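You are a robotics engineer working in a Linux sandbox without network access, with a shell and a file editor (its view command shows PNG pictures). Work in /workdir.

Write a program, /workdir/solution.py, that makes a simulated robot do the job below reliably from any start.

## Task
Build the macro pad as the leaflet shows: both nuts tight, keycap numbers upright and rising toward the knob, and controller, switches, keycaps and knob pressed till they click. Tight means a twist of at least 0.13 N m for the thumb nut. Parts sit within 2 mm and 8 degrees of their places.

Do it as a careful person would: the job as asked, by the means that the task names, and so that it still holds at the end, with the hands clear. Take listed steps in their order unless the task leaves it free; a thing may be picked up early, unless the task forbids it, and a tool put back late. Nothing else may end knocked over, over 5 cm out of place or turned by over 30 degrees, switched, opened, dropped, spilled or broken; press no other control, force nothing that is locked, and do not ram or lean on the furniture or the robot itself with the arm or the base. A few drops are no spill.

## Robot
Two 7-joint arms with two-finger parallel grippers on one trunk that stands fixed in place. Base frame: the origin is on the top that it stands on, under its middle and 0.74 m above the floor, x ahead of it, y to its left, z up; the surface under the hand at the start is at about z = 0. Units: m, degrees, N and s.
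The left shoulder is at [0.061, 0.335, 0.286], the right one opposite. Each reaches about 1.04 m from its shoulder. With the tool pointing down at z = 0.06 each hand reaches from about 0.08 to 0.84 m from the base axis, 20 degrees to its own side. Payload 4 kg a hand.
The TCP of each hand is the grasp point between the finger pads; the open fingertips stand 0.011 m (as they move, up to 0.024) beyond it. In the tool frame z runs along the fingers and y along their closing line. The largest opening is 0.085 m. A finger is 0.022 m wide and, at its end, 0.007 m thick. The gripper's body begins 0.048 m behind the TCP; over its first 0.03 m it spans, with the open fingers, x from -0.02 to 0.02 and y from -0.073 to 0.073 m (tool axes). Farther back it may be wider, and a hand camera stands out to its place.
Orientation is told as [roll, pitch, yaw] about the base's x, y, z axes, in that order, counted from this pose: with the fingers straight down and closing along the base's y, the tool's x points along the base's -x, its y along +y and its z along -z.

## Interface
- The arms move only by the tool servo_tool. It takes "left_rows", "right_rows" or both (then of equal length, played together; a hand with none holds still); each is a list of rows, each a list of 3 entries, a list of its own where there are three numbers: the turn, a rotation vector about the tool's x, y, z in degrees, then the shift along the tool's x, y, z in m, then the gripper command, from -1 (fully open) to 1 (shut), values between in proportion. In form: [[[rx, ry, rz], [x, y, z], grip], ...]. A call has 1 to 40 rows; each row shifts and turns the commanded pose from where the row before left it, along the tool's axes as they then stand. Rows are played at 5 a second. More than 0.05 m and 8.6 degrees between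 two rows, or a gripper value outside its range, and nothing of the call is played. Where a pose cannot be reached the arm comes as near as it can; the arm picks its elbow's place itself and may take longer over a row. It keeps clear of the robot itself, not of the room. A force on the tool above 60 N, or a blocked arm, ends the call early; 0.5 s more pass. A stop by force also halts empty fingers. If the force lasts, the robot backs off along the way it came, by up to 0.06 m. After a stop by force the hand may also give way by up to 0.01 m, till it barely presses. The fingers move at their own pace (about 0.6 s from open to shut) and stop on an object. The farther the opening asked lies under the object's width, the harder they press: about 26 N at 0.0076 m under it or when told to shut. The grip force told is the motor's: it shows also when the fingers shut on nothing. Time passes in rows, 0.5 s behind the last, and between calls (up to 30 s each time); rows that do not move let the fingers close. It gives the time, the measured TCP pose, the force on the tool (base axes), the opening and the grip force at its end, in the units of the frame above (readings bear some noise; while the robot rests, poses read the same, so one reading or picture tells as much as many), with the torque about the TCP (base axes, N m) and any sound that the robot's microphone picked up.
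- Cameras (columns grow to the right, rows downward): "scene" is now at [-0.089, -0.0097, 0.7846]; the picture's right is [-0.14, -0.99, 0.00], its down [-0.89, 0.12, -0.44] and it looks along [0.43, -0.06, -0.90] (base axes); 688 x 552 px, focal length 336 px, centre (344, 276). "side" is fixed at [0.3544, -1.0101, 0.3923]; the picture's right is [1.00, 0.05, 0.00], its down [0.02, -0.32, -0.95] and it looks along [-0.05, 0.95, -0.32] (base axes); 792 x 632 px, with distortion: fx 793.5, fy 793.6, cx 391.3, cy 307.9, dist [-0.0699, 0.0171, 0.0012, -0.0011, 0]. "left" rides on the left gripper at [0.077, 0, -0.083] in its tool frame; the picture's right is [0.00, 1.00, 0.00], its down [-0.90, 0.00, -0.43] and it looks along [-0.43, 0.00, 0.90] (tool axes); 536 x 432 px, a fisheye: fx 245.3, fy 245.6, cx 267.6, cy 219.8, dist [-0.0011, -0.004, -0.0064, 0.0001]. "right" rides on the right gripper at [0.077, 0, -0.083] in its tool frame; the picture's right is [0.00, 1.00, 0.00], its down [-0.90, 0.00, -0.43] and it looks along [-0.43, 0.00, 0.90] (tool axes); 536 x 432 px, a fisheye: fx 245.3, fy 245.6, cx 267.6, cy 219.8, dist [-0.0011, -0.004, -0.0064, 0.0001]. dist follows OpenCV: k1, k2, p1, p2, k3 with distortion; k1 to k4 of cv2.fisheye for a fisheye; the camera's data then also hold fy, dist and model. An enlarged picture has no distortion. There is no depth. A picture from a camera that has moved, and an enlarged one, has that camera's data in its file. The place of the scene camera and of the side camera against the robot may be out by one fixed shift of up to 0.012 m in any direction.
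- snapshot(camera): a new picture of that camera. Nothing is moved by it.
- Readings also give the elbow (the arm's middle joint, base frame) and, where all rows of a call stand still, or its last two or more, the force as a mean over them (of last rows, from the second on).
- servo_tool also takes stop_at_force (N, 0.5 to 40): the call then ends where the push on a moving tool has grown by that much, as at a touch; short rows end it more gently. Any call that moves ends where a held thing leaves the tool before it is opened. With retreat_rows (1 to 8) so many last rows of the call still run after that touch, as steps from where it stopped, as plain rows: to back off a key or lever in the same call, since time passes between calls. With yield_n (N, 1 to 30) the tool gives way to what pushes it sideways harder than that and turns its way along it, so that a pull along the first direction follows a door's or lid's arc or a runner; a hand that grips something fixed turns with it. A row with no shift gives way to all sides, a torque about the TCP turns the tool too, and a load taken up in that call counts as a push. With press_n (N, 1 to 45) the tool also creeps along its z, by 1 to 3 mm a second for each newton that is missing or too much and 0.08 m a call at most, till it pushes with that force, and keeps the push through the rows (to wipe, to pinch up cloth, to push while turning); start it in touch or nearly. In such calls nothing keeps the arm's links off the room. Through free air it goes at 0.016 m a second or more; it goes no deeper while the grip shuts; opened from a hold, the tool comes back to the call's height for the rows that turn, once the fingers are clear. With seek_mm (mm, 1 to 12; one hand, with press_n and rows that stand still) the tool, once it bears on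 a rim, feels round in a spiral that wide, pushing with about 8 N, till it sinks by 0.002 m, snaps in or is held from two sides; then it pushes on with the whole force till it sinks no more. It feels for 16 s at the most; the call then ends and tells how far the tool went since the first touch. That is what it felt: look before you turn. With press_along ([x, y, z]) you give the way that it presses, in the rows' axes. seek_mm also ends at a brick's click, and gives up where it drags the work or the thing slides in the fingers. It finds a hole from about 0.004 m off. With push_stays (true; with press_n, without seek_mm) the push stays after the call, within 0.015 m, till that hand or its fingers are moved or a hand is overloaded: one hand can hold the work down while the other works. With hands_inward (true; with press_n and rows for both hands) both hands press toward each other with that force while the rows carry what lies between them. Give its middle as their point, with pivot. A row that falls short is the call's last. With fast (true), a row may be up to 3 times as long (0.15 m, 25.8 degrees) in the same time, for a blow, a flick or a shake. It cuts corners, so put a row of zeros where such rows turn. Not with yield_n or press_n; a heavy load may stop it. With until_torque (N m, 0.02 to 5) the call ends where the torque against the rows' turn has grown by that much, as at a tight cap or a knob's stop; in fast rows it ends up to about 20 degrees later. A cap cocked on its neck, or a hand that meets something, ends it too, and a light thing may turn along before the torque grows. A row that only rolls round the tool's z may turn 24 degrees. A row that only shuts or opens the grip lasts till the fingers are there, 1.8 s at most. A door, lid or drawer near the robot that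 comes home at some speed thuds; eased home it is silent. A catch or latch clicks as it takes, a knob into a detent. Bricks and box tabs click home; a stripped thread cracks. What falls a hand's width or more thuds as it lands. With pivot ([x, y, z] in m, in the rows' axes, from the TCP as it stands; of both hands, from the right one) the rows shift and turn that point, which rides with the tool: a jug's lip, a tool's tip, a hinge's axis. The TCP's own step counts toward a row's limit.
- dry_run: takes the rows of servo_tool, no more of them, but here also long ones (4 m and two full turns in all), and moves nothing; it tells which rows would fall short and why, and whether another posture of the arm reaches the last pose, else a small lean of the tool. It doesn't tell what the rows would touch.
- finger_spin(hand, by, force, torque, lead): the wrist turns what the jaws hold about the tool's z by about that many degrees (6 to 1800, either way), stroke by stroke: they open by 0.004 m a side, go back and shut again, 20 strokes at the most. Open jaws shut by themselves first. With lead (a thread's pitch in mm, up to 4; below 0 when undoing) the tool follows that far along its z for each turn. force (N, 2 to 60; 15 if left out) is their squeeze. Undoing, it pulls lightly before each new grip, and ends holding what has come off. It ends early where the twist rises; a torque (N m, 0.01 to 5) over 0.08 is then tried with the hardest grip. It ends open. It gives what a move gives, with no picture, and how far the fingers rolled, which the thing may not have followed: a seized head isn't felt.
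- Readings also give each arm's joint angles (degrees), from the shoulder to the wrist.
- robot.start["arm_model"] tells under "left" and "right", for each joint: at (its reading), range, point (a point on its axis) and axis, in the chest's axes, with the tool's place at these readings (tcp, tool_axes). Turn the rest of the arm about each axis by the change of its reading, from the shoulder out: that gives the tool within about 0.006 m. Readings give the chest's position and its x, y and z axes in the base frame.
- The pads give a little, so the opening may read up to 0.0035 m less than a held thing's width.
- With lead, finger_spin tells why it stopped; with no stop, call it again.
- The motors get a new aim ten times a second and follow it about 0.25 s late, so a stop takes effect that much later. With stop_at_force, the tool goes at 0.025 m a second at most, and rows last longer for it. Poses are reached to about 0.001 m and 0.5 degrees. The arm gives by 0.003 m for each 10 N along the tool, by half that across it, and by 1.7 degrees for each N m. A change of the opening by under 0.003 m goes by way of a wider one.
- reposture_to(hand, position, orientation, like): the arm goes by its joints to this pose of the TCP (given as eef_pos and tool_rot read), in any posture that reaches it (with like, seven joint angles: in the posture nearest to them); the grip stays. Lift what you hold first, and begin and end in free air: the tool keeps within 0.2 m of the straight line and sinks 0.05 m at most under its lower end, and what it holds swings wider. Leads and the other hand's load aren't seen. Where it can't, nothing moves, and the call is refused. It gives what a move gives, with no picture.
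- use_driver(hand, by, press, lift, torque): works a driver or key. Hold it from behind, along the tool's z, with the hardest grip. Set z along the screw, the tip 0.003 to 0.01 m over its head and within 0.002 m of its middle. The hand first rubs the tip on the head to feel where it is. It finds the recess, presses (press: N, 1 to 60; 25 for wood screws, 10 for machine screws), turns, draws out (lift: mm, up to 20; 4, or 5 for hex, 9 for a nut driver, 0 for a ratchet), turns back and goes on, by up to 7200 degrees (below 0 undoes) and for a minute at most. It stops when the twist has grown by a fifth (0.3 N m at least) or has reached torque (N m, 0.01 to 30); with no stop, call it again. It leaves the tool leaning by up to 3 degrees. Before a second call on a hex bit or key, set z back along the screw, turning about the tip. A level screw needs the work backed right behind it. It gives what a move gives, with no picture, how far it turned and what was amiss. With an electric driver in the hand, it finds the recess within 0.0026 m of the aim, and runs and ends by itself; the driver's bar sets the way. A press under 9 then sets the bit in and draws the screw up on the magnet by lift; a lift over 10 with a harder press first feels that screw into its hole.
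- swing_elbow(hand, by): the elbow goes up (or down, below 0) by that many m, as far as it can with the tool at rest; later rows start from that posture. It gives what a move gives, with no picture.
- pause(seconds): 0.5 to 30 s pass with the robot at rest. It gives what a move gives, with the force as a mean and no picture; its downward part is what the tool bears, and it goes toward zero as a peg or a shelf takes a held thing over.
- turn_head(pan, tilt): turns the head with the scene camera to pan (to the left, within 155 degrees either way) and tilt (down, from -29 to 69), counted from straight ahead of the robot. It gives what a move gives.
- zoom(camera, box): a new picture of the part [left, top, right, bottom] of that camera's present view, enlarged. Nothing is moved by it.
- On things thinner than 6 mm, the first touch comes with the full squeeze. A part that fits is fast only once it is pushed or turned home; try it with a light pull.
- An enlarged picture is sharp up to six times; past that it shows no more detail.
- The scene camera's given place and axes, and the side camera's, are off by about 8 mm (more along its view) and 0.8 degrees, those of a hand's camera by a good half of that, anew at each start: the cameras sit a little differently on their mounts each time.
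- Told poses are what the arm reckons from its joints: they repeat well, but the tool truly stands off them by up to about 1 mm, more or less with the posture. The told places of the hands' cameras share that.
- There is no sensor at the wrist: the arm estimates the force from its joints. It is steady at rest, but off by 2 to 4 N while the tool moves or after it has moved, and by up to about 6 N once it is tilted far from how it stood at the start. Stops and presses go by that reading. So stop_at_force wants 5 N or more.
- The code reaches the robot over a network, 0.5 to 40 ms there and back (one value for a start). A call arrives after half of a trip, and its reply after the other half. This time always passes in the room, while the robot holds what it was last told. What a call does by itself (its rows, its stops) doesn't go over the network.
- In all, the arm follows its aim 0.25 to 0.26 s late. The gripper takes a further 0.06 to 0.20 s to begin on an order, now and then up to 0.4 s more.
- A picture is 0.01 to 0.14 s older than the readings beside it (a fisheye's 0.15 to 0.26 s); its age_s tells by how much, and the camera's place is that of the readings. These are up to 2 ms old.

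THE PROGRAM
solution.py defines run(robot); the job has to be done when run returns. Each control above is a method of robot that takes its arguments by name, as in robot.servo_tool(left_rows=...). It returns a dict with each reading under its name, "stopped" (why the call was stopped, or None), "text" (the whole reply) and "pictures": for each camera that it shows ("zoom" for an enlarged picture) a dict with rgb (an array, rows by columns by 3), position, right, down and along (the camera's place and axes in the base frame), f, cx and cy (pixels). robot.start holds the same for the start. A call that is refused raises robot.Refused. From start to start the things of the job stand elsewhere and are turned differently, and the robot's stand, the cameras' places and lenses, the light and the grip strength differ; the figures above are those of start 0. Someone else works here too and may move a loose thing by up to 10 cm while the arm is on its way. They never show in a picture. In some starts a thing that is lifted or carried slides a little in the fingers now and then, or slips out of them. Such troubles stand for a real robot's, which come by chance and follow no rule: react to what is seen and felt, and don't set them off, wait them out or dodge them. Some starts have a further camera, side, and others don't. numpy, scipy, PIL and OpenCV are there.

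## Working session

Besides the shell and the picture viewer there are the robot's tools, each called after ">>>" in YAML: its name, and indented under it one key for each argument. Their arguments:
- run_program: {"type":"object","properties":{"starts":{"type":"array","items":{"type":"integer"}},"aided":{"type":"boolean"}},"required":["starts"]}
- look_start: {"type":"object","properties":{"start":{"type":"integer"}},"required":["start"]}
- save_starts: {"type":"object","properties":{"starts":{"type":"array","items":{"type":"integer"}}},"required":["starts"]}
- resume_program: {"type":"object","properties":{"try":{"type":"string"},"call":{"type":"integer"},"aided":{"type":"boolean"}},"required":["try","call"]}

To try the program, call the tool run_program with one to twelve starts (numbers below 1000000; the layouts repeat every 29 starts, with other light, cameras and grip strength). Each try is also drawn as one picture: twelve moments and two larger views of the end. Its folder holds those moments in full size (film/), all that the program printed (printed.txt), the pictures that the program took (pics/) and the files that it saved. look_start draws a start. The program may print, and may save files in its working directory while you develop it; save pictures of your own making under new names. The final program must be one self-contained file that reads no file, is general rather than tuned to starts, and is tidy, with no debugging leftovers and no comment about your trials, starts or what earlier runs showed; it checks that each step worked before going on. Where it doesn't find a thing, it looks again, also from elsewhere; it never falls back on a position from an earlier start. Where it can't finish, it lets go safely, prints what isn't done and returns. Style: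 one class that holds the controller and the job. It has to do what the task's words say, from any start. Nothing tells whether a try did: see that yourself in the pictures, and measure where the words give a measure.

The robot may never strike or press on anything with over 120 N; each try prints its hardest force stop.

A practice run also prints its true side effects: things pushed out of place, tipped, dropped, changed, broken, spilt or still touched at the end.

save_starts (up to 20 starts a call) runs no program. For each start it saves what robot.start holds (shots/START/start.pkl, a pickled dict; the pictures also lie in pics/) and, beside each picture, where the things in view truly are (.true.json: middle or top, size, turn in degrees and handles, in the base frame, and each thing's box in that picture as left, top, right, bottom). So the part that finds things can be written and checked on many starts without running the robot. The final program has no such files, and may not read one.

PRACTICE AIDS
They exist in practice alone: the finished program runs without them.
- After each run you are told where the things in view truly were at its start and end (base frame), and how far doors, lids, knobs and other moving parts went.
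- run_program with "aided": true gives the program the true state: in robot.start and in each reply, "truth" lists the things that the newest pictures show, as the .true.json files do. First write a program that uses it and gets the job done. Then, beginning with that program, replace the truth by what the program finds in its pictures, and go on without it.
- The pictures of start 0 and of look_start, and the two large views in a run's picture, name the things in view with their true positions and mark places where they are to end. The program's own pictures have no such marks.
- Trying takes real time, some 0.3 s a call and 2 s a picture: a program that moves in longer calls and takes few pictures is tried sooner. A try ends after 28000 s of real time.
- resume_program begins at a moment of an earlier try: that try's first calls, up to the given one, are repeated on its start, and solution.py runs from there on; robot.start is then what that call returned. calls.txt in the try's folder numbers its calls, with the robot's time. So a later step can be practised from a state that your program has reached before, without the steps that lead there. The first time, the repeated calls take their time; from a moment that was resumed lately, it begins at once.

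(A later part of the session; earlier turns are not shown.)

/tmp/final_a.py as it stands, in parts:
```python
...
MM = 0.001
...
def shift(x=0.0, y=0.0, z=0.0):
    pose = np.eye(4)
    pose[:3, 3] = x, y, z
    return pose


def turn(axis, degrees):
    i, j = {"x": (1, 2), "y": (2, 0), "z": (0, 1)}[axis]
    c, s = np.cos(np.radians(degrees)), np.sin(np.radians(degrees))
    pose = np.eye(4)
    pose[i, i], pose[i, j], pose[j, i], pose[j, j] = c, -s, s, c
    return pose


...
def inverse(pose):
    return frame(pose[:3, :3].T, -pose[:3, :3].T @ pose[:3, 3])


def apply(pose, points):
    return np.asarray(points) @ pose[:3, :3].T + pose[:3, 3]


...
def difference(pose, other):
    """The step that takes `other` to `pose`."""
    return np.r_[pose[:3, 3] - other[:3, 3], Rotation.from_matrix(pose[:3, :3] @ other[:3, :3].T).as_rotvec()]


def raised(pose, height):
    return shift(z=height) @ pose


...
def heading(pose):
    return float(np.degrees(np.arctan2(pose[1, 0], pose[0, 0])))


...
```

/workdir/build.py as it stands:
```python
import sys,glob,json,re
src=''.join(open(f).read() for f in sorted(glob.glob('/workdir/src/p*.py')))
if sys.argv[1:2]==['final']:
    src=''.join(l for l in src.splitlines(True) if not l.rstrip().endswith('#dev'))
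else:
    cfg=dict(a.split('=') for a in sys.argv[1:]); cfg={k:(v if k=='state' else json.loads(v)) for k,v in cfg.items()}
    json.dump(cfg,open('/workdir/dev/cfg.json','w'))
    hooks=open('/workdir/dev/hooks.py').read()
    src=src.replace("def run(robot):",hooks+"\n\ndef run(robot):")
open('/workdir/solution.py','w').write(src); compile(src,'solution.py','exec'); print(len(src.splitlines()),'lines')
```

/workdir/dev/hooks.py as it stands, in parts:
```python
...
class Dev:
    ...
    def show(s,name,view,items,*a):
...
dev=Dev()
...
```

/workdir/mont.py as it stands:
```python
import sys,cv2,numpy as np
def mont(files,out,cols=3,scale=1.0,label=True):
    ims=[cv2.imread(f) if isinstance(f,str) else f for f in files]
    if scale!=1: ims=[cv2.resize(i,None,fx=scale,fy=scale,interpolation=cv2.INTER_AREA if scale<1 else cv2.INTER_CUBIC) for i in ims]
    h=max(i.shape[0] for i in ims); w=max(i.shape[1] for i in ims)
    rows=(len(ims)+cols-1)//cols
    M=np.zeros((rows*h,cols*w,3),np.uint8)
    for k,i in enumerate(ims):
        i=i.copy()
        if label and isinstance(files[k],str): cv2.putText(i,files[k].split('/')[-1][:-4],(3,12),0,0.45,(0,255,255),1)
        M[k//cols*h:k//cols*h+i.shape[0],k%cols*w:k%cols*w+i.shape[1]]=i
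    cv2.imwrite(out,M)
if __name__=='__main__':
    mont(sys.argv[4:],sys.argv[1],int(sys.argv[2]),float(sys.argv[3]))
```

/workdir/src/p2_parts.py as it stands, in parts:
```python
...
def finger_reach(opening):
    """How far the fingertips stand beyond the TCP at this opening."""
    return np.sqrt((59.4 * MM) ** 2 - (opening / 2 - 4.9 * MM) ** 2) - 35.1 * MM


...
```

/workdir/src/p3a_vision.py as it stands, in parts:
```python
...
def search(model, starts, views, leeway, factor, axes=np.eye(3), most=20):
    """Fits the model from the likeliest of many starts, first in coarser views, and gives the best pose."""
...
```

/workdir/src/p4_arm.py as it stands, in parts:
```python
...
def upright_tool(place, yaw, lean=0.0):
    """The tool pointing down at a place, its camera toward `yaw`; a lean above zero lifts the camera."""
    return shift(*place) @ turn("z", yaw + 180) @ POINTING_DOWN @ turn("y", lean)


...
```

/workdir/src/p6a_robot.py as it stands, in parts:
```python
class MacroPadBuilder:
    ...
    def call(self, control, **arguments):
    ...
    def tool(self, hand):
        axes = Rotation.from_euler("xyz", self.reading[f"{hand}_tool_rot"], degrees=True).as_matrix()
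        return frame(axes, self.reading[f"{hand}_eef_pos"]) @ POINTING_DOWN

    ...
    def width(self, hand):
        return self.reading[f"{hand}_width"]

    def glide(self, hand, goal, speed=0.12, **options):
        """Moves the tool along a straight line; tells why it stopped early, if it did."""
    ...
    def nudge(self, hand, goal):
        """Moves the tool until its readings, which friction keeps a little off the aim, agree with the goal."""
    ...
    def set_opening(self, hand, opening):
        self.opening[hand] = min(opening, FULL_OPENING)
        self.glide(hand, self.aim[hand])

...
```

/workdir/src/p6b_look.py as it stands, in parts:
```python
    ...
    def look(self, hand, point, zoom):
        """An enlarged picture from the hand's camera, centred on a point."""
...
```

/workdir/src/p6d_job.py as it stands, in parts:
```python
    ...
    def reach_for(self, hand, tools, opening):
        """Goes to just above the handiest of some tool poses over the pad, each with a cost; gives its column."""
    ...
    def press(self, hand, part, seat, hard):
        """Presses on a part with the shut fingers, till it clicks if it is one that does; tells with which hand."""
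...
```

```bash
cd /workdir && cat >> dev/exp.py <<'EOF'

def heard(b): return ''.join(l for l in b.reading['text'].splitlines() if l.startswith('heard:'))
def truth_of(b,hand,names):
    r=b.robot.snapshot(camera=hand)
    return [(t['name'][:6],t['centre'],t['tilt']) for t in r.get('truth',[]) if any(n in t['name'] for n in names) and t['centre'][2]>0.015]
def exp3(b):
    cap=b.kit.caps[0]; seat=cap.seats[0]; hand='right'
    place=apply(b.pad@seat,(-3*MM,0,3*MM+finger_reach(0.017)))
    column=b.reach_for(hand,[(upright_tool(place,heading(b.pad)+by),0) for by in (0,180)],0.028); hand=column.hand
    b.nudge(hand,column.bottom); b.set_opening(hand,0); print('shut',b.width(hand),heard(b),b.reading[f'{hand}_wrist_force'])
    z0=b.tool(hand)[2,3]
    def step(dz):
        b.glide(hand,raised(b.aim[hand],dz*MM)); h=heard(b); b.call('pause',seconds=0.5)
        print(f"aim {(b.aim[hand][2,3]-z0)/MM:.1f} is {(b.tool(hand)[2,3]-z0)/MM:.1f}",b.reading[f'{hand}_wrist_force'],h,heard(b))
    for i in range(14): step(0.7)
    print(truth_of(b,hand,('red','switch')))
    for i in range(40):
        step(-0.7)
        if b.reading[f'{hand}_wrist_force'][2]>45: break
    print(truth_of(b,hand,('red','switch')))
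    b.withdraw=lambda:None
EOF
python3 build.py state=/workdir/runs/042_start163/state_1506.pkl exp=3
```

```text
2119 lines
```

>>> resume_program:
  try: "042_start163"
  call: 1506
  aided: true

```text
start 163: the program ran to its end; ended at 2061 s after 122 calls; force stops 0; side effects: pad key0 is still touched; picture: runs/044_start163/film.png
truly, at the start (base frame, m): macro pad base middle [0.146, 0.086, 0.017], turned 70.0 degrees; circuit board middle [0.384, 0.177, 0.023], turned -95.0 degrees; switch plate middle [0.327, -0.067, 0.014], turned -69.0 degrees; thumb nut middle [0.419, -0.23, 0.006], turned 89.0 degrees; thumb nut middle [0.629, -0.235, 0.006], turned -179.0 degrees; blue controller middle [0.344, 0.447, 0.006], turned 101.0 degrees; key switch middle [0.35, 0.328, 0.008], turned 53.0 degrees; key switch middle [0.134, 0.262, 0.008], turned -57.0 degrees; key switch middle [0.455, 0.172, 0.008], turned -110.0 degrees; key switch middle [0.481, 0.299, 0.008], turned -74.0 degrees; key switch middle [0.406, 0.409, 0.008], turned 64.0 degrees; key switch middle [0.214, 0.388, 0.008], turned 103.0 degrees; red keycap middle [0.434, -0.112, 0.006], turned -55.0 degrees; orange keycap middle [0.224, -0.102, 0.006], turned -59.0 degrees; yellow keycap middle [0.217, -0.318, 0.006], turned -59.0 degrees; green keycap middle [0.208, -0.225, 0.006], turned -172.0 degrees
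truly, at the end (base frame, m): macro pad base middle [0.143, 0.086, 0.017], turned 69.0 degrees; circuit board middle [0.143, 0.086, 0.029], turned 69.0 degrees; switch plate middle [0.144, 0.086, 0.022], turned 69.0 degrees; thumb nut middle [0.112, 0.017, 0.03], turned 23.0 degrees; thumb nut middle [0.166, 0.159, 0.03], turned 54.0 degrees; blue controller middle [0.103, -0.019, 0.026], turned 70.0 degrees; key switch middle [0.364, 0.409, 0.007], turned -33.0 degrees; key switch middle [0.135, 0.058, 0.026], turned 69.0 degrees; key switch middle [0.416, -0.326, 0.632], turned 91.0 degrees; key switch middle [0.141, 0.097, 0.026], turned -110.0 degrees; key switch middle [0.03, 0.191, 0.007], turned 6.0 degrees; key switch middle [0.137, 0.078, 0.026], turned 70.0 degrees; red keycap middle [0.41, -0.326, 0.642], turned 90.0 degrees; orange keycap middle [0.135, 0.058, 0.037], turned 69.0 degrees; yellow keycap middle [0.137, 0.078, 0.037], turned 69.0 degrees; green keycap middle [0.141, 0.097, 0.037], turned 67.0 degrees
shut 0.0175  [0.5, -2.2, 4.2]
aim 0.9 is 1.8 [-0.2, -1.3, 2.1] heard: pop 
aim 1.6 is 1.8 [0.6, -1.0, 2.2]  
aim 2.3 is 1.8 [0.7, -0.8, 2.4]  
aim 3.0 is 2.9 [1.4, -1.1, 2.0]  
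aim 3.7 is 3.8 [1.0, -0.8, 2.1]  
aim 4.4 is 3.8 [0.7, -0.3, 2.1]  
aim 5.1 is 4.6 [-0.2, -0.3, 1.4]  
aim 5.8 is 5.7 [-0.2, 0.3, 0.5]  
aim 6.5 is 6.6 [0.3, -0.2, 1.4]  
aim 7.2 is 6.6 [0.4, 0.1, 1.2]  
aim 7.9 is 7.7 [0.5, -0.8, 1.3]  
aim 8.6 is 8.6 [0.5, -0.6, 2.3]  
aim 9.3 is 9.5 [0.7, -0.7, 0.6]  
aim 10.0 is 9.5 [0.8, -0.9, 0.6]  
[('switch', [0.144, 0.086, 0.022], 0), ('key sw', [0.135, 0.058, 0.026], 0), ('key sw', [0.133, 0.039, 0.035], 0), ('key sw', [0.141, 0.097, 0.026], 0), ('key sw', [0.137, 0.078, 0.026], 0), ('red ke', [0.133, 0.039, 0.047], 0)]
aim 9.3 is 9.5 [1.1, -0.4, 0.9]  
aim 8.6 is 8.6 [0.7, -0.4, 2.1]  
aim 7.9 is 8.6 [1.3, -0.3, 2.4]  
aim 7.2 is 7.7 [1.3, 0.3, 1.8]  
aim 6.5 is 6.5 [1.5, -0.6, 2.2]  
aim 5.8 is 5.5 [1.1, -1.3, 3.3]  
aim 5.1 is 5.5 [0.9, -1.1, 3.1]  
aim 4.4 is 4.4 [1.5, -0.5, 3.2]  
aim 3.7 is 3.2 [0.5, -0.7, 3.4]  
aim 3.0 is 3.2 [0.9, -0.7, 2.9]  
aim 2.3 is 2.1 [1.0, -0.7, 1.9]  
aim 1.6 is 1.3 [0.4, -0.3, 2.6]  
aim 0.9 is 1.3 [0.4, -0.6, 3.0]  
aim 0.2 is 1.1 [0.8, -1.0, 6.1]  
aim -0.5 is 1.0 [1.2, -1.4, 6.1]  
aim -1.2 is 0.0 [0.2, -1.0, 7.1]  
aim -1.9 is 0.0 [0.2, -1.1, 9.3]  
aim -2.6 is 0.0 [0.2, -1.2, 9.0]  
aim -3.3 is 0.0 [-0.2, -1.9, 11.1]  
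aim -4.0 is 0.0 [-0.1, -2.9, 13.4]  
aim -4.7 is 0.0 [0.1, -2.8, 13.0]  
aim -5.4 is 0.0 [-0.3, -3.9, 15.9]  
aim -6.1 is -0.1 [-0.4, -4.6, 18.7]  
aim -6.8 is -0.1 [-0.5, -4.8, 20.6]  
aim -7.5 is -0.1 [0.2, -4.6, 20.3]  
aim -8.2 is -0.1 [-0.4, -3.7, 22.6]  
aim -8.9 is -0.1 [0.3, -5.3, 25.0]  
aim -9.6 is -0.1 [-0.3, -4.9, 26.2]  
aim -10.3 is -0.1 [-0.2, -3.5, 27.1]  
aim -11.0 is -0.1 [0.2, -4.1, 29.4]  
aim -11.7 is -0.1 [0.1, -4.4, 29.5]  
aim -12.4 is -0.1 [0.2, -4.9, 31.5]  
aim -13.1 is -0.2 [-0.1, -6.0, 34.3]  
aim -13.8 is -0.2 [-0.6, -5.7, 34.5]  
aim -14.5 is -0.2 [-2.3, -6.4, 37.0]  
aim -15.2 is -0.2 [-1.1, -7.2, 39.0]  
aim -15.9 is -0.2 [-1.0, -7.8, 41.6]  
aim -16.6 is -0.2 [-0.7, -7.7, 42.1]  
aim -17.3 is -0.2 [-1.0, -8.0, 43.5]  
aim -18.0 is -0.4 [-4.7, -8.7, 44.5]  
[('switch', [0.144, 0.086, 0.022], 0), ('key sw', [0.135, 0.058, 0.026], 0), ('key sw', [0.132, 0.04, 0.026], 0), ('key sw', [0.141, 0.097, 0.026], 0), ('key sw', [0.137, 0.078, 0.026], 0), ('red ke', [0.132, 0.04, 0.037], 1)]
The macro pad is built.
```

```bash
cd /workdir && cat runs/044_start163/log.txt | cut -c1-200; tail -15 runs/044_start163/calls.txt; ls start0 start0/pics; ls /workdir
```

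```text
c1515 t1960 r0 TEXT servo_tool (heard: pop)
1614 2044.4 s servo_tool
1615 2045.4 s pause
1616 2046.1 s servo_tool
1617 2047.1 s pause
1618 2047.8 s servo_tool
1619 2048.8 s pause
1620 2049.5 s servo_tool
1621 2050.5 s pause
1622 2051.2 s servo_tool
1623 2052.2 s pause
1624 2052.2 s snapshot
1625 2053.0 s servo_tool
1626 2053.7 s servo_tool
1627 2054.8 s servo_tool
1628 2060.9 s reposture_to
start0:
pics

start0/pics:
000_left.json
000_left.png
000_right.json
000_right.png
000_scene.json
000_scene.png
000_side.json
000_side.png
__pycache__
build.py
dev
devlib.py
dump.py
lg.sh
mont.py
pics
runs
shots
solution.py
src
start0
summ.py
```

```bash
cd /workdir && cat >> dev/exp.py <<'EOF'

def exp4(b):
    cap=b.kit.caps[0]; seat=cap.seats[0]; hand='right'
    place=apply(b.pad@seat,(-3*MM,0,3*MM+finger_reach(0.017)))
    column=b.reach_for(hand,[(upright_tool(place,heading(b.pad)+by),0) for by in (0,180)],0.028); hand=column.hand
    b.nudge(hand,column.bottom); b.set_opening(hand,0); print('shut',b.width(hand),heard(b),b.reading[f'{hand}_wrist_force'])
    T0=b.tool(hand); P=b.pad@seat@shift(z=-9*MM)
    def go(M,tag=''):
        b.glide(hand,P@M@inverse(P)@T0); h=heard(b); b.call('pause',seconds=0.5)
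        d=difference(inverse(P)@b.tool(hand)@inverse(T0)@P,np.eye(4))
        print(tag,np.round(d[:3]/MM,1),np.round(np.degrees(d[3:]),1),b.reading[f'{hand}_wrist_force'],b.reading[f'{hand}_moment'],h,heard(b))
    I=np.eye(4)
    go(shift(z=2*MM),'up'); go(shift(z=0),'down')
    for a in (2,4,6,9,12): go(turn('z',a),f'twist {a}')
    go(I,'back')
    for a in (2,4,6,9,12): go(turn('x',a),f'lean {a}')
    go(I,'back')
    for a in (1,2,3): go(shift(y=a*MM),f'side {a}')
    for z in (1,2,3,4,6,8): go(shift(y=3*MM,z=z*MM),f'lift {z}')
    print(truth_of(b,hand,('red','switch')))
    b.robot.snapshot(camera=hand); b.set_opening(hand,0.028)
EOF
python3 build.py state=/workdir/runs/042_start163/state_1506.pkl exp=4; cat > dev/capin.py <<'EOF'
import glob,re,sys
import numpy as np
rows=[]
for run in sorted(sum((glob.glob(f'runs/{p}_*') for p in sys.argv[1:]),[])):
    try: L=open(run+'/log.txt').read().splitlines()
    except: continue
    step=None
    for i,l in enumerate(L):
        m=re.search(r'===== (\d+)',l)
        if m: step=int(m.group(1))
        m=re.search(r'set in None \[(\S+) (\S+) (\S+)\] \((\S+) (\S+) (\S+)\)',l)
        if m and step and step>=4:
            kind='ctl' if step==4 else 'sw' if step<11 else 'cap' if step<17 else 'knob'
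            snap='snap' in L[i-1]; pop=any('pop' in x for x in L[i+1:i+5])
            rows.append((kind,float(m.group(3)),snap,pop,run[5:],step))
for kind in ('ctl','sw','cap','knob'):
    z=np.array([r[1] for r in rows if r[0]==kind and not r[2]])
    print(kind,len(z),np.percentile(z,[0,2,10,50,90,100]).round(2),'pop w/o snap',[(r[4],r[5]) for r in rows if r[0]==kind and r[3] and not r[2]])
    print('  in-hand snaps',[(r[1],r[3]) for r in rows if r[0]==kind and r[2]])
EOF
python3 dev/capin.py 039 041 042
```

```text
2119 lines
ctl 31 [0.91 1.09 1.35 1.75 2.21 2.4 ] pop w/o snap []
  in-hand snaps [(1.55, False), (1.38, False), (0.86, False), (0.81, False)]
sw 205 [1.37 1.64 1.91 3.55 4.72 6.65] pop w/o snap [('039_start58', 10), ('041_start147', 9), ('041_start159', 6), ('041_start159', 8), ('042_start190', 8)]
  in-hand snaps []
cap 195 [0.92 1.09 1.21 1.53 1.94 5.77] pop w/o snap [('042_start155', 15)]
  in-hand snaps [(2.44, False), (0.8, False), (0.82, False), (0.79, False), (0.93, False), (0.74, True), (1.14, False), (1.27, False), (0.72, True), (1.12, False), (1.8, False)]
knob 30 [1.67 1.74 2.12 2.42 2.86 3.07] pop w/o snap []
  in-hand snaps []
```

>>> resume_program:
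  try: "042_start163"
  call: 1506
  aided: true

```text
start 163: the program ran to its end; ended at 2007 s after 61 calls; force stops 0; side effects: none; picture: runs/045_start163/film.png
truly, at the start (base frame, m): macro pad base middle [0.146, 0.086, 0.017], turned 70.0 degrees; circuit board middle [0.384, 0.177, 0.023], turned -95.0 degrees; switch plate middle [0.327, -0.067, 0.014], turned -69.0 degrees; thumb nut middle [0.419, -0.23, 0.006], turned 89.0 degrees; thumb nut middle [0.629, -0.235, 0.006], turned -179.0 degrees; blue controller middle [0.344, 0.447, 0.006], turned 101.0 degrees; key switch middle [0.35, 0.328, 0.008], turned 53.0 degrees; key switch middle [0.134, 0.262, 0.008], turned -57.0 degrees; key switch middle [0.455, 0.172, 0.008], turned -110.0 degrees; key switch middle [0.481, 0.299, 0.008], turned -74.0 degrees; key switch middle [0.406, 0.409, 0.008], turned 64.0 degrees; key switch middle [0.214, 0.388, 0.008], turned 103.0 degrees; red keycap middle [0.434, -0.112, 0.006], turned -55.0 degrees; orange keycap middle [0.224, -0.102, 0.006], turned -59.0 degrees; yellow keycap middle [0.217, -0.318, 0.006], turned -59.0 degrees; green keycap middle [0.208, -0.225, 0.006], turned -172.0 degrees
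truly, at the end (base frame, m): macro pad base middle [0.143, 0.086, 0.017], turned 69.0 degrees; circuit board middle [0.143, 0.086, 0.029], turned 69.0 degrees; switch plate middle [0.143, 0.086, 0.022], turned 69.0 degrees; thumb nut middle [0.112, 0.017, 0.03], turned 23.0 degrees; thumb nut middle [0.166, 0.159, 0.03], turned 54.0 degrees; blue controller middle [0.103, -0.019, 0.026], turned 70.0 degrees; key switch middle [0.364, 0.409, 0.007], turned -33.0 degrees; key switch middle [0.135, 0.058, 0.026], turned 69.0 degrees; key switch middle [0.132, 0.039, 0.028], turned 70.0 degrees; key switch middle [0.141, 0.097, 0.026], turned -110.0 degrees; key switch middle [0.03, 0.191, 0.007], turned 6.0 degrees; key switch middle [0.137, 0.078, 0.026], turned 70.0 degrees; red keycap middle [0.136, 0.038, 0.039], turned 69.0 degrees; orange keycap middle [0.135, 0.058, 0.037], turned 69.0 degrees; yellow keycap middle [0.137, 0.078, 0.037], turned 69.0 degrees; green keycap middle [0.141, 0.097, 0.037], turned 67.0 degrees
shut 0.0173  [0.5, -1.9, 4.1]
up [-0.1 -0.   1.9] [-0.1 -0.  -0. ] [-0.5, 0.0, 1.5] [0.07, -0.02, -0.15] heard: pop 
down [ 0.2 -0.   1.2] [-0.1 -0.1 -0. ] [-0.1, -0.8, 4.2] [0.16, 0.05, -0.16]  
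twist 2 [ 0.1 -0.   1.2] [-0.1 -0.1  2.2] [0.4, -1.4, 5.3] [0.17, 0.03, -0.12]  
twist 4 [ 0.  -0.2  1.2] [-0.2 -0.1  4. ] [1.1, -1.4, 5.4] [0.17, 0.22, -0.14]  
twist 6 [-0.1 -0.2  1.2] [-0.2 -0.   6.1] [0.8, -1.6, 4.5] [0.21, 0.19, -0.1]  
twist 9 [-0.  -0.6  1.2] [0.2 0.1 8.9] [-0.6, -1.6, 5.7] [0.23, -0.12, -0.12]  
twist 12 [ 0.  -0.6  1.2] [ 0.2  0.1 11.7] [-0.6, 0.4, 5.9] [-0.03, -0.02, -0.14]  
back [ 0.2 -0.4  1.2] [0.2 0.  0.3] [0.1, -0.3, 4.3] [0.01, 0.09, -0.03]  
lean 2 [ 0.2 -0.1  1.1] [2.  0.2 0. ] [-0.5, -1.3, 4.6] [0.17, -0.04, -0.08]  
lean 4 [0.1 0.  1. ] [4.  0.1 0. ] [-0.8, -1.2, 5.1] [0.16, -0.04, 0.03]  
lean 6 [ 0.4 -0.1  1.3] [5.9 0.  0. ] [-1.9, -0.8, 3.1] [0.0, -0.18, 0.04]  
lean 9 [0.3 0.2 1. ] [9.1 0.1 0.1] [-0.5, -1.9, 5.5] [0.21, 0.02, 0.07]  
lean 12 [0.3 0.3 1.4] [11.9  0.1  0.1] [-0.9, -1.4, 7.0] [0.09, -0.22, -0.05]  
back [ 0.5 -0.1  1. ] [-0.1  0.1 -0.1] [2.8, -1.4, 5.3] [0.05, 0.47, -0.1]  
side 1 [0.3 0.3 1. ] [-0.2  0.1 -0.1] [4.0, -1.8, 5.6] [0.08, 0.47, -0.11]  
side 2 [0.3 0.4 1.1] [-0.2  0.1 -0.2] [4.5, -1.5, 6.1] [0.02, 0.46, -0.11]  
side 3 [0.4 0.6 1. ] [-0.4  0.2 -0.2] [5.4, -2.4, 5.3] [-0.06, 0.31, -0.16]  
lift 1 [0.1 0.6 1.2] [-0.3  0.1 -0.2] [5.6, -1.8, 2.3] [0.04, 0.33, -0.17]  
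lift 2 [0.3 0.8 2.1] [-0.4  0.2 -0.2] [5.4, -2.5, 1.2] [0.07, 0.27, -0.15]  
lift 3 [0.2 0.8 2.3] [-0.4  0.2 -0.2] [4.6, -2.2, 0.7] [0.01, 0.18, -0.18]  
lift 4 [0.9 3.2 4.8] [-0.1  0.1 -0. ] [2.3, -0.2, 3.0] [0.0, 0.27, -0.1]  
lift 6 [-0.2  3.   5.9] [-0.1  0.1 -0. ] [0.7, -0.5, 1.3] [0.0, 0.1, -0.13]  
lift 8 [0.1 3.  8.1] [-0.1  0.1 -0. ] [1.5, 1.1, 1.4] [-0.17, 0.2, -0.16]  
[('switch', [0.143, 0.086, 0.022], 0), ('key sw', [0.135, 0.058, 0.026], 0), ('key sw', [0.13, 0.04, 0.033], 1), ('key sw', [0.141, 0.097, 0.026], 0), ('key sw', [0.137, 0.078, 0.026], 0), ('red ke', [0.129, 0.04, 0.045], 1)]
The macro pad is built.
```

```bash
cd /workdir && cat >> dev/exp.py <<'EOF'

def exp5(b):
    cap=b.kit.caps[3]; seat=cap.seats[0]; hand='right'
    place=apply(b.pad@seat,(3*MM,0,3*MM+finger_reach(0.017)))
    column=b.reach_for(hand,[(upright_tool(place,heading(b.pad)+by),0) for by in (0,180)],0.028); hand=column.hand
    b.nudge(hand,column.bottom); b.set_opening(hand,0); print('shut',b.width(hand),heard(b),b.reading[f'{hand}_wrist_force'])
    z0=b.tool(hand)[2,3]
    def step(dz):
        b.glide(hand,raised(b.aim[hand],dz*MM)); h=heard(b); b.call('pause',seconds=0.5)
        print(f"aim {(b.aim[hand][2,3]-z0)/MM:.1f} is {(b.tool(hand)[2,3]-z0)/MM:.1f}",b.reading[f'{hand}_wrist_force'],h,heard(b))
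    for i in range(10): step(0.4)
    step(3)
    print(truth_of(b,hand,('green','switch')))
    step(-4)
    for i in range(12):
        step(-0.7)
    print(truth_of(b,hand,('green','switch')))
    for i in range(4): step(1.0)
    b.set_opening(hand,0.024); print(heard(b)); b.glide(hand,column.near)
    print(truth_of(b,hand,('green','switch')))
    b.press(hand,cap,seat,True)
    print(truth_of(b,hand,('green','switch')))
    v=b.look(hand,apply(b.pad@seat,(0,0,0)),5); dev.show('x',v,[])
    r=b.robot.snapshot(camera=hand); print(r['text'])
EOF
python3 build.py state=/workdir/runs/042_start163/state_1506.pkl exp=5
```

```text
2119 lines
```

>>> resume_program:
  try: "042_start163"
  call: 1506
  aided: true

```text
start 163: the program ran to its end; ended at 2028 s after 87 calls; force stops 0; side effects: none; picture: runs/046_start163/film.png
truly, at the start (base frame, m): macro pad base middle [0.146, 0.086, 0.017], turned 70.0 degrees; circuit board middle [0.384, 0.177, 0.023], turned -95.0 degrees; switch plate middle [0.327, -0.067, 0.014], turned -69.0 degrees; thumb nut middle [0.419, -0.23, 0.006], turned 89.0 degrees; thumb nut middle [0.629, -0.235, 0.006], turned -179.0 degrees; blue controller middle [0.344, 0.447, 0.006], turned 101.0 degrees; key switch middle [0.35, 0.328, 0.008], turned 53.0 degrees; key switch middle [0.134, 0.262, 0.008], turned -57.0 degrees; key switch middle [0.455, 0.172, 0.008], turned -110.0 degrees; key switch middle [0.481, 0.299, 0.008], turned -74.0 degrees; key switch middle [0.406, 0.409, 0.008], turned 64.0 degrees; key switch middle [0.214, 0.388, 0.008], turned 103.0 degrees; red keycap middle [0.434, -0.112, 0.006], turned -55.0 degrees; orange keycap middle [0.224, -0.102, 0.006], turned -59.0 degrees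; yellow keycap middle [0.217, -0.318, 0.006], turned -59.0 degrees; green keycap middle [0.208, -0.225, 0.006], turned -172.0 degrees
truly, at the end (base frame, m): macro pad base middle [0.143, 0.086, 0.017], turned 69.0 degrees; circuit board middle [0.143, 0.086, 0.029], turned 69.0 degrees; switch plate middle [0.143, 0.086, 0.022], turned 69.0 degrees; thumb nut middle [0.112, 0.017, 0.03], turned 23.0 degrees; thumb nut middle [0.166, 0.159, 0.03], turned 54.0 degrees; blue controller middle [0.103, -0.019, 0.026], turned 70.0 degrees; key switch middle [0.364, 0.409, 0.007], turned -33.0 degrees; key switch middle [0.135, 0.058, 0.026], turned 69.0 degrees; key switch middle [0.132, 0.039, 0.026], turned 69.0 degrees; key switch middle [0.141, 0.097, 0.026], turned -109.0 degrees; key switch middle [0.03, 0.191, 0.007], turned 6.0 degrees; key switch middle [0.137, 0.078, 0.026], turned 70.0 degrees; red keycap middle [0.132, 0.039, 0.037], turned 69.0 degrees; orange keycap middle [0.135, 0.058, 0.037], turned 69.0 degrees; yellow keycap middle [0.137, 0.078, 0.037], turned 69.0 degrees; green keycap middle [0.141, 0.097, 0.037], turned 68.0 degrees
shut 0.0175  [-0.6, -0.7, 3.2]
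aim 0.1 is 0.0 [0.7, -0.4, 2.0]  
aim 0.5 is 1.4 [1.2, 0.0, 1.9] heard: pop 
aim 0.9 is 1.4 [1.3, -0.5, 2.3]  
aim 1.3 is 1.4 [1.2, -0.4, 2.5]  
aim 1.7 is 1.4 [1.2, 0.1, 2.3]  
aim 2.1 is 2.6 [-0.1, 0.4, 0.9]  
aim 2.5 is 2.6 [-0.2, 0.3, 1.0]  
aim 2.9 is 3.2 [-0.8, -0.5, 1.1]  
aim 3.3 is 3.2 [-0.7, -0.3, 0.9]  
aim 3.7 is 3.1 [-0.7, -0.5, 1.4]  
aim 6.7 is 6.6 [1.1, -0.4, 2.4]  
[('switch', [0.143, 0.086, 0.022], 0), ('key sw', [0.135, 0.058, 0.026], 0), ('key sw', [0.132, 0.039, 0.026], 0), ('key sw', [0.141, 0.097, 0.032], 1), ('key sw', [0.137, 0.078, 0.026], 0), ('green ', [0.141, 0.097, 0.043], 1)]
aim 2.7 is 2.7 [0.4, 0.9, 3.0]  
aim 2.0 is 2.6 [0.7, 0.4, 2.8]  
aim 1.3 is 1.5 [1.2, 0.6, 4.1]  
aim 0.6 is 1.2 [0.6, 0.3, 5.9]  
aim -0.1 is 1.1 [1.1, 0.1, 6.3]  
aim -0.8 is 0.2 [1.1, 0.2, 6.1]  
aim -1.5 is 0.2 [1.0, 0.4, 6.2]  
aim -2.2 is 0.2 [0.8, -0.5, 8.5]  
aim -2.9 is 0.2 [0.5, -1.2, 10.4]  
aim -3.6 is 0.2 [0.9, -1.0, 10.3]  
aim -4.3 is 0.2 [0.7, -0.7, 12.4]  
aim -5.0 is 0.2 [1.1, -2.7, 14.4]  
aim -5.7 is 0.1 [1.0, -2.4, 15.7]  
[('switch', [0.143, 0.086, 0.022], 0), ('key sw', [0.135, 0.058, 0.026], 0), ('key sw', [0.132, 0.039, 0.026], 0), ('key sw', [0.141, 0.097, 0.026], 0), ('key sw', [0.137, 0.078, 0.026], 0), ('green ', [0.142, 0.097, 0.037], 1)]
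aim -4.7 is 0.2 [0.5, -1.8, 13.6]  
aim -3.7 is 0.2 [-0.1, -1.7, 11.8]  
aim -2.7 is 0.2 [0.2, -1.8, 9.7]  
aim -1.7 is 0.3 [1.3, -0.7, 7.5]  

[('switch', [0.143, 0.086, 0.022], 0), ('key sw', [0.135, 0.058, 0.026], 0), ('key sw', [0.132, 0.039, 0.026], 0), ('key sw', [0.141, 0.097, 0.026], 0), ('key sw', [0.137, 0.078, 0.026], 0), ('green ', [0.141, 0.097, 0.037], 0)]
[('switch', [0.143, 0.086, 0.022], 0), ('key sw', [0.135, 0.058, 0.026], 0), ('key sw', [0.132, 0.039, 0.026], 0), ('key sw', [0.141, 0.097, 0.026], 0), ('key sw', [0.137, 0.078, 0.026], 0), ('green ', [0.141, 0.097, 0.037], 0)]
taken
The macro pad is built.
```

```bash
cd /workdir && ls runs/042_start155/dbg | grep -E "^10(0|1|2)" | grep jpg; python3 mont.py /tmp/m.png 2 1.0 runs/042_start155/dbg/1005_held.jpg runs/042_start155/dbg/1011_held.jpg runs/042_start155/dbg/998_held.jpg runs/042_start155/dbg/1023_seated.jpg; sed -n 106,175p src/p4_arm.py
```

```text
1001_held.jpg
1005_held.jpg
1005_pad.jpg
1011_held.jpg
101_held.jpg
1023_pad.jpg
1023_seated.jpg
def upright_tool(place, yaw, lean=0.0):
    """The tool pointing down at a place, its camera toward `yaw`; a lean above zero lifts the camera."""
    return shift(*place) @ turn("z", yaw + 180) @ POINTING_DOWN @ turn("y", lean)


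def square_holds(part, pose):
    """Where the pads may lie flat on the part: the closing line's heading, the width, and points of the faces."""
    for pair, along in itertools.product(part.sides, np.arange(-60, 61, 15) * MM if part.long else [0]):
        face = pose @ shift(pair.x) @ turn("z", pair.across) @ shift(y=along)
        slope, length = abs(face[2, 0]), min(pair.half_length, 0.011)
        if slope <= part.slope and abs(along) <= pair.half_length:
            band = apply(face, [(0, y, z) for y in np.linspace(-length, length, 7) for z in np.linspace(*part.band, 5)])
            sink = slope * pair.width / 2 * part.long
            yield Record(heading=heading(face), width=pair.width, centre=band.mean(0), band=band - UP * sink, sink=sink,
                         cost=7.5 * abs(along) + 6 * slope * part.long + 0.5 * (pair.x > 0))


def skewed_holds(part, pose):
    """Holds on a small part from every side, for where its faces cannot be got at."""
    corners, middle = apply(pose, part.model.corners), apply(pose, part.middle)
    for by in range(0, 180, 20):
        line = turn("z", by)[:3, 0]
        span = (corners - middle) @ line
        band = middle + np.array(list(itertools.product((-4, 0, 4), repeat=3))) * MM
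        yield Record(heading=by, width=np.ptp(span), centre=middle + line * (span.min() + span.max()) / 2,
                     band=band, sink=0, cost=40 * np.ptp(span) - 0.6)


def grasps(part, pose, holds, floor, for_seat):
    """Ways to grip the part where it lies, each with the tool's pose, its lean and how much of the faces it covers."""
    across, deep = np.meshgrid([0] if part.long else np.arange(-8, 8.1, 2), np.arange(-12, 16.1, 0.4), indexing="ij")
    offsets = np.stack([across, np.zeros_like(across), deep], -1) * MM
    for hold, facing in itertools.product(holds, (-90, 90)):
        tip, yaw = finger_reach(hold.width), hold.heading + facing
        level = upright_tool(hold.centre, yaw)
        own = np.degrees(np.arctan2(-pose[:3, 2] @ level[:3, 0], -pose[:3, 2] @ level[:3, 2]))
        slants = [0] if part.long else (0, 10, -10, 20, -20, 31, -31, 42, -42)
        leans = own + np.array(slants) if for_seat else [own * part.long, 15, -15, 30, -25, -33, 45, 55]
        for lean in (lean for lean in leans if -36 <= lean <= 58):
            start = upright_tool(hold.centre, yaw, lean) @ shift(z=-tip)
            corners = apply(start, offsets[..., None, :] + [(-0.011, 0, tip), (0.011, 0, tip)])
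            free = (corners[..., 2].min(-1) > floor + 0.7 * MM) & (deep < 6.1 + 4 * part.long + hold.sink / MM)
            if for_seat or part.long:
                free &= apply(inverse(pose), corners)[..., 2].min(-1) > part.lowest - hold.sink
            inside = apply(inverse(start), hold.band) - offsets[..., None, :]
            bite = np.minimum(0.011 - np.abs(inside[..., 0]), tip - inside[..., 2])
            covers = np.clip(bite / (3 * MM), 0, 1).mean(-1) * free
            for i, j in enumerate(np.argmax(covers + 0.001 * free * deep, axis=1)):
                if covers[i, j] > part.firm:
                    yield Record(tool=start @ shift(*offsets[i, j]), width=hold.width, lean=lean, slant=lean - own,
                                 kind=(round(yaw), round(lean)),  #dev
                                 cover=covers[i, j], offset=abs(across[i, j]), cost=hold.cost,
                                 waist=apply(inverse(pose), hold.centre))


def putting_leans(load):
    """The tool's leans for laying a held part down, each after how badly it would then land; the best first."""
    part, leans = load.part, np.arange(-36, 59, 2)
    ups = np.c_[np.sin(np.radians(leans)), 0 * leans, -np.cos(np.radians(leans))]
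    tilts = np.degrees(np.arccos(np.clip(ups @ load.pose[:3, 2], -1, 1)))
    falls = (apply(load.pose, part.model.corners) @ ups.T).min(0) - (fingertips(load.width) @ ups.T).min(0)
    off = np.abs(tilts - np.clip(tilts, *part.calm)) + 0.1 * np.abs(tilts - part.calm[0])
    return sorted(zip(off + 0.02 * np.abs(leans) + 2.5 * np.maximum(falls, 0) / MM, leans))


def fit_in_fingers(load, tool, views):
    """The pose of a held part. It may have slid, swung or rocked, and the fingers give a little to either side."""
    part, pivot = load.part, shift(*apply(load.pose, load.waist))
    leeway = (5, 1.5, 4, 4, 6, 1) if part.long else (3, 1.5, 3, 5, 10, 2)
    near = np.multiply(leeway, (0.4, 0.7, 0.2, 0.5, 0.4, 1))
```

View /tmp/m.png

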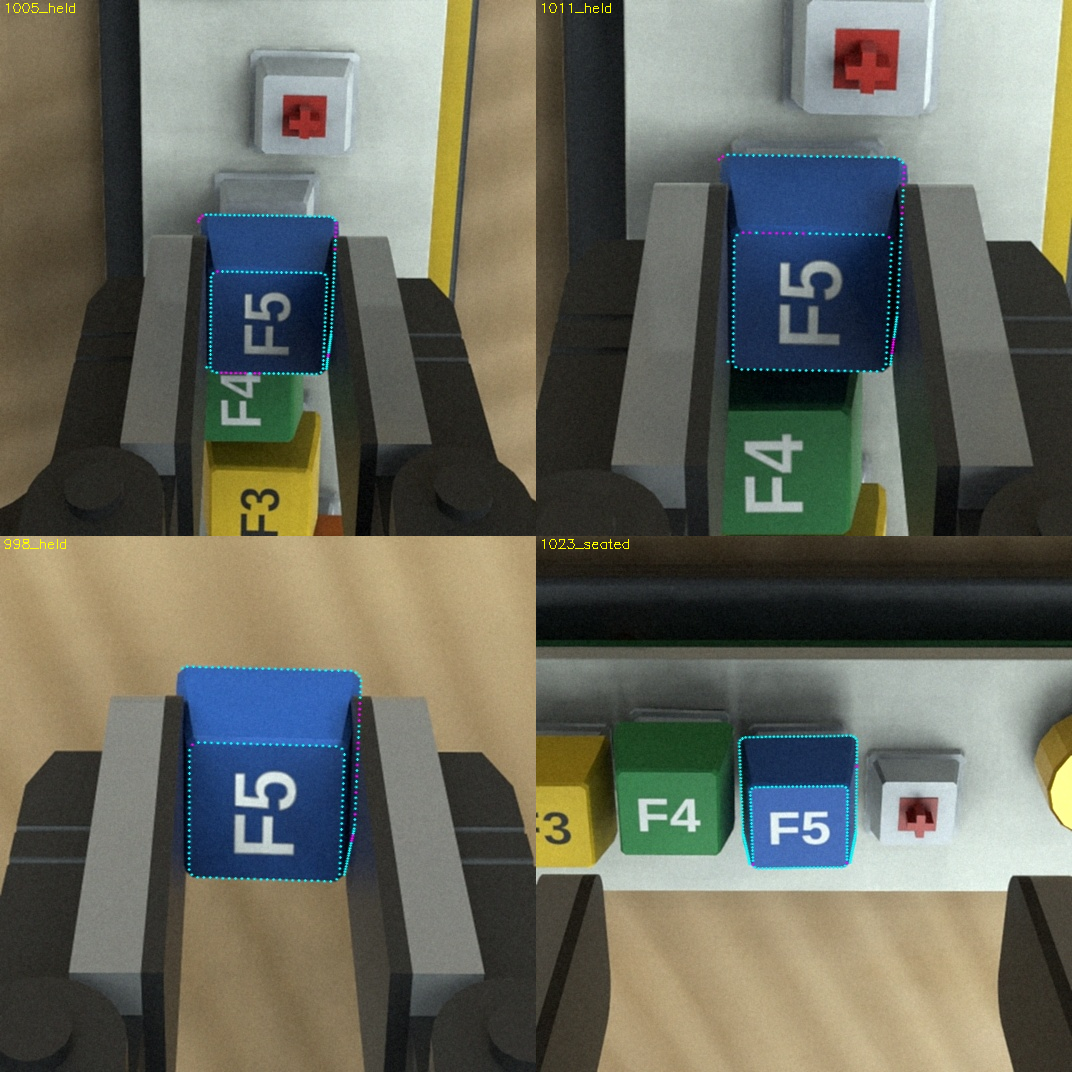

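```bash
cd /workdir && cat >> dev/exp.py <<'EOF'

def yaws(b,hand,names):
    r=b.robot.snapshot(camera=hand)
    return [(t['name'][:6],t['centre'],t['yaw'],t['tilt']) for t in r.get('truth',[]) if any(n in t['name'] for n in names) and t['centre'][2]>0.015 and ('key sw' not in t['name'] or abs(t['centre'][1]-0.097)<0.008)]
def exp6(b):
    cap=b.kit.caps[3]; seat=cap.seats[0]; hand='right'
    place=apply(b.pad@seat,(4*MM,0,2*MM+finger_reach(0.017)))
    column=b.reach_for(hand,[(upright_tool(place,heading(b.pad)+by),0) for by in (0,180)],0.028); hand=column.hand
    b.nudge(hand,column.bottom); b.set_opening(hand,0); print('shut',b.width(hand),heard(b),b.reading[f'{hand}_wrist_force'])
    T0=b.tool(hand); P=b.pad@seat@shift(z=-9*MM)
    def go(M,tag='',see=False):
        b.glide(hand,P@M@inverse(P)@T0); h=heard(b); b.call('pause',seconds=0.5)
        d=difference(inverse(P)@b.tool(hand)@inverse(T0)@P,np.eye(4))
        print(tag,np.round(d[:3]/MM,1),np.round(np.degrees(d[3:]),1),b.reading[f'{hand}_wrist_force'],b.width(hand),h,heard(b),yaws(b,hand,('green','key switch','base')) if see else '')
    I=np.eye(4)
    go(shift(z=1.5*MM),'up'); go(shift(z=-1*MM),'down')
    for a in (6,12): go(shift(z=-1*MM)@turn('x',a),f'lean {a}',True)
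    for z in (1,2.5,4,6): go(shift(z=z*MM)@turn('x',12),f'lift {z}',z>3)
    go(shift(z=6*MM),'back'); go(shift(z=-1*MM),'down',True)
    for a in (-6,-12): go(shift(z=-1*MM)@turn('z',a),f'twist {a}',True)
    for z in (1,2.5,4,6): go(shift(z=z*MM)@turn('z',-12),f'lift {z}',z>3)
    b.set_opening(hand,0.028)
EOF
python3 build.py state=/workdir/runs/042_start163/state_1506.pkl exp=6; grep -n "PAD_BULK\s*=" -B1 -A2 src/*.py; grep -n "def hand_balls" -A16 src/*.py | cut -d- -f3-; sed -n 186,242p src/p6c_carry.py | tail -32
```

```text
2119 lines
src/p4_arm.py-102-PARKED_BALLS = {hand: parked_balls(hand) for hand in HANDS}
src/p4_arm.py:103:PAD_BULK = edge_model([block(-0.126, 0.126, -0.022, 0.022, 0.036)], 1000)
src/p4_arm.py-104-
src/p4_arm.py-105-
src/p4_arm.py:78:def hand_balls(opening):
    """Balls (x, y, z, radius) in the tool's frame that fill the hand; the first four are the fingertips."""
    tip, balls = finger_reach(opening), []
    for side in (-1, 1):
        balls[:0] = [(x, side * (opening / 2 + 0.005), tip - 0.008, 0.008) for x in (-0.005, 0.005)]
        balls += [(0, side * (opening / 2 + 0.014), -0.022, 0.016), (0, side * (0.043 + 0.1 * opening), -0.052, 0.021),
                  (0.045, side * 0.025, -0.17, 0.024)]
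    return np.array(balls + [(0, 0, -0.06, 0.025), (0, 0, -0.105, 0.038), (0, 0, -0.145, 0.044), (0, 0, -0.195, 0.044),
                             (0, 0, -0.25, 0.044), (0.083, 0, -0.098, 0.018), (0.055, 0, -0.115, 0.012)])


def arm_balls(hand, joints):
    """Balls in the base frame that fill the arm from the shoulder to the wrist; the first three are by its column."""
    elbow, wrist, _ = skeleton(hand, joints)
    upper, lower = np.linspace(shoulder(hand), elbow, 6), np.linspace(elbow, wrist, 5)[1:]
    return np.vstack([np.c_[upper, np.full(6, 0.062)], np.c_[lower, np.full(4, 0.058)]])

        def cost_to_seat(pose):
            laid = Record(pose=pose, edges=1, view=self.surveys[0], hand=hand)
            plan = self.plan_grasp(self.kit.board, laid, square_holds, self.kit.board.seats[0])
            return 20 if plan is None else plan.cost

        if part is self.kit.board_end:
            yield from ranked([self.pad @ seat @ turn("z", by) @ inverse(load.pose)
                               for seat in part.seats for by in (90, -90)], cost_to_seat)[:2]
        places = np.array(list(itertools.product(np.arange(0.1, 0.65, 0.02), np.arange(-0.6, 0.6, 0.02), [0])))
        places = places[room(places) > 0.025]
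        places = places[np.argsort(np.linalg.norm(places - (0.33, 0, 0), axis=1) - 3 * np.minimum(room(places), 0.06))]
        ends = np.vstack([apply(load.pose, part.model.corners), fingertips(load.width)])
        for (_, lean), place in itertools.product(putting_leans(load)[:30:3], places[:150]):
            tools = [upright_tool(place, yaw, lean) for yaw in range(0, 360, 30)]
            tools = [raised(tool, 0.3 * MM - apply(tool, ends)[:, 2].min()) for tool in tools]
            yield from ranked(tool for tool in tools if room_under(tool).min() > 0.012)[:1]

    def put_down(self, hand):
        """Lays the held part down; tells where it then is."""
        load = self.held[hand]
        for column in itertools.islice(self.resting_places(hand), 6):
            arrived = self.enter(column)
            if not self.holds(hand):
                return self.lost_at
            if arrived:
                self.glide(hand, column.near, 0.08)
                self.glide(hand, raised(column.bottom, -1 * MM), 0.015, stop_at_force=6)
                self.let_go(hand)
                self.leave(hand)
                return apply(column.bottom @ load.pose, load.part.middle)
        raise RuntimeError(f"there is no free place to put the {load.part.name} down")
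```

>>> resume_program:
  try: "042_start163"
  call: 1506
  aided: true

```text
start 163: the program ran to its end; ended at 1996 s after 54 calls; force stops 0; side effects: none; picture: runs/047_start163/film.png
truly, at the start (base frame, m): macro pad base middle [0.146, 0.086, 0.017], turned 70.0 degrees; circuit board middle [0.384, 0.177, 0.023], turned -95.0 degrees; switch plate middle [0.327, -0.067, 0.014], turned -69.0 degrees; thumb nut middle [0.419, -0.23, 0.006], turned 89.0 degrees; thumb nut middle [0.629, -0.235, 0.006], turned -179.0 degrees; blue controller middle [0.344, 0.447, 0.006], turned 101.0 degrees; key switch middle [0.35, 0.328, 0.008], turned 53.0 degrees; key switch middle [0.134, 0.262, 0.008], turned -57.0 degrees; key switch middle [0.455, 0.172, 0.008], turned -110.0 degrees; key switch middle [0.481, 0.299, 0.008], turned -74.0 degrees; key switch middle [0.406, 0.409, 0.008], turned 64.0 degrees; key switch middle [0.214, 0.388, 0.008], turned 103.0 degrees; red keycap middle [0.434, -0.112, 0.006], turned -55.0 degrees; orange keycap middle [0.224, -0.102, 0.006], turned -59.0 degrees; yellow keycap middle [0.217, -0.318, 0.006], turned -59.0 degrees; green keycap middle [0.208, -0.225, 0.006], turned -172.0 degrees
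truly, at the end (base frame, m): macro pad base middle [0.143, 0.086, 0.017], turned 69.0 degrees; circuit board middle [0.143, 0.086, 0.029], turned 69.0 degrees; switch plate middle [0.143, 0.086, 0.022], turned 69.0 degrees; thumb nut middle [0.112, 0.017, 0.03], turned 23.0 degrees; thumb nut middle [0.166, 0.159, 0.03], turned 54.0 degrees; blue controller middle [0.103, -0.019, 0.026], turned 70.0 degrees; key switch middle [0.364, 0.409, 0.007], turned -33.0 degrees; key switch middle [0.135, 0.058, 0.026], turned 69.0 degrees; key switch middle [0.132, 0.039, 0.026], turned 69.0 degrees; key switch middle [0.141, 0.097, 0.027], turned -111.0 degrees; key switch middle [0.03, 0.191, 0.007], turned 6.0 degrees; key switch middle [0.137, 0.078, 0.026], turned 69.0 degrees; red keycap middle [0.132, 0.039, 0.037], turned 69.0 degrees; orange keycap middle [0.135, 0.058, 0.037], turned 69.0 degrees; yellow keycap middle [0.137, 0.078, 0.037], turned 69.0 degrees; green keycap middle [0.141, 0.097, 0.038], turned 66.0 degrees
shut 0.0175  [-1.4, -1.1, 3.3]
up [ 0.  -0.1  1.5] [-0.  -0.   0.1] [-0.6, 0.1, 1.5] 0.0175 heard: pop  
down [ 0.3 -0.2  0.7] [-0.1 -0.1  0.1] [0.1, -1.8, 5.1] 0.0175   
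lean 6 [-0.  -0.1  0.5] [5.9 0.2 0.3] [-2.9, -0.2, 7.0] 0.0175   [('macro ', [0.143, 0.086, 0.017], 69.0, 0), ('key sw', [0.142, 0.097, 0.026], -108.0, 6), ('green ', [0.143, 0.096, 0.038], 69.0, 6)]
lean 12 [0.4 0.2 0.8] [11.9 -0.1  0.1] [-1.7, -0.6, 6.8] 0.0175   [('macro ', [0.143, 0.086, 0.017], 69.0, 0), ('key sw', [0.142, 0.097, 0.027], -108.0, 12), ('green ', [0.144, 0.096, 0.038], 69.0, 12)]
lift 1 [0.3 0.3 1.1] [11.9 -0.  -0. ] [-0.5, -0.9, 3.0] 0.0175   
lift 2.5 [0.1 0.1 2.4] [11.9 -0.  -0. ] [0.2, -0.7, 1.1] 0.0175   
lift 4 [0.2 0.4 4.4] [11.9 -0.  -0. ] [-0.5, 0.6, 0.9] 0.0175   [('macro ', [0.143, 0.086, 0.017], 69.0, 0), ('key sw', [0.142, 0.097, 0.03], -108.0, 12), ('green ', [0.144, 0.096, 0.041], 69.0, 12)]
lift 6 [-0.1  0.4  6. ] [11.9 -0.  -0. ] [-1.0, 0.4, 0.9] 0.0175   [('macro ', [0.143, 0.086, 0.017], 69.0, 0), ('key sw', [0.142, 0.097, 0.032], -108.0, 12), ('green ', [0.144, 0.096, 0.043], 69.0, 12)]
back [-0.1 -0.5  6.3] [ 0.3 -0.2 -0.2] [0.5, -1.2, 1.6] 0.0175   
down [ 0.1 -0.1 -0.1] [ 0.2 -0.2 -0.1] [-0.1, -1.7, 6.5] 0.0175   [('macro ', [0.143, 0.086, 0.017], 69.0, 0), ('key sw', [0.141, 0.097, 0.026], -108.0, 0), ('green ', [0.141, 0.097, 0.037], 69.0, 0)]
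twist -6 [ 0.  -0.  -0.1] [ 0.2 -0.1 -6. ] [0.9, -0.6, 5.8] 0.0175   [('macro ', [0.143, 0.086, 0.017], 69.0, 0), ('key sw', [0.141, 0.097, 0.026], -114.0, 0), ('green ', [0.141, 0.097, 0.037], 63.0, 0)]
twist -12 [ 0.2 -0.1 -0. ] [  0.2  -0.  -11.7] [-0.6, -0.7, 6.6] 0.0175   [('macro ', [0.143, 0.086, 0.017], 69.0, 0), ('key sw', [0.141, 0.097, 0.026], -118.0, 1), ('green ', [0.142, 0.097, 0.037], 57.0, 0)]
lift 1 [0.  0.2 1.1] [  0.2  -0.1 -11.9] [1.0, -0.9, 3.2] 0.0175 heard: pop  
lift 2.5 [0.  0.1 2.2] [  0.2  -0.1 -11.9] [1.5, 0.1, 1.1] 0.0175   
lift 4 [0.2 0.  4.5] [  0.2  -0.1 -12. ] [-0.1, -0.1, 1.2] 0.0175   [('macro ', [0.143, 0.086, 0.017], 69.0, 0), ('key sw', [0.141, 0.097, 0.03], -120.0, 0), ('green ', [0.141, 0.097, 0.042], 57.0, 0)]
lift 6 [-0.1  0.1  6.4] [  0.2  -0.1 -12. ] [1.6, 0.1, 1.8] 0.0175   [('macro ', [0.143, 0.086, 0.017], 69.0, 0), ('key sw', [0.141, 0.097, 0.032], -120.0, 0), ('green ', [0.141, 0.097, 0.043], 57.0, 0)]
The macro pad is built.
```

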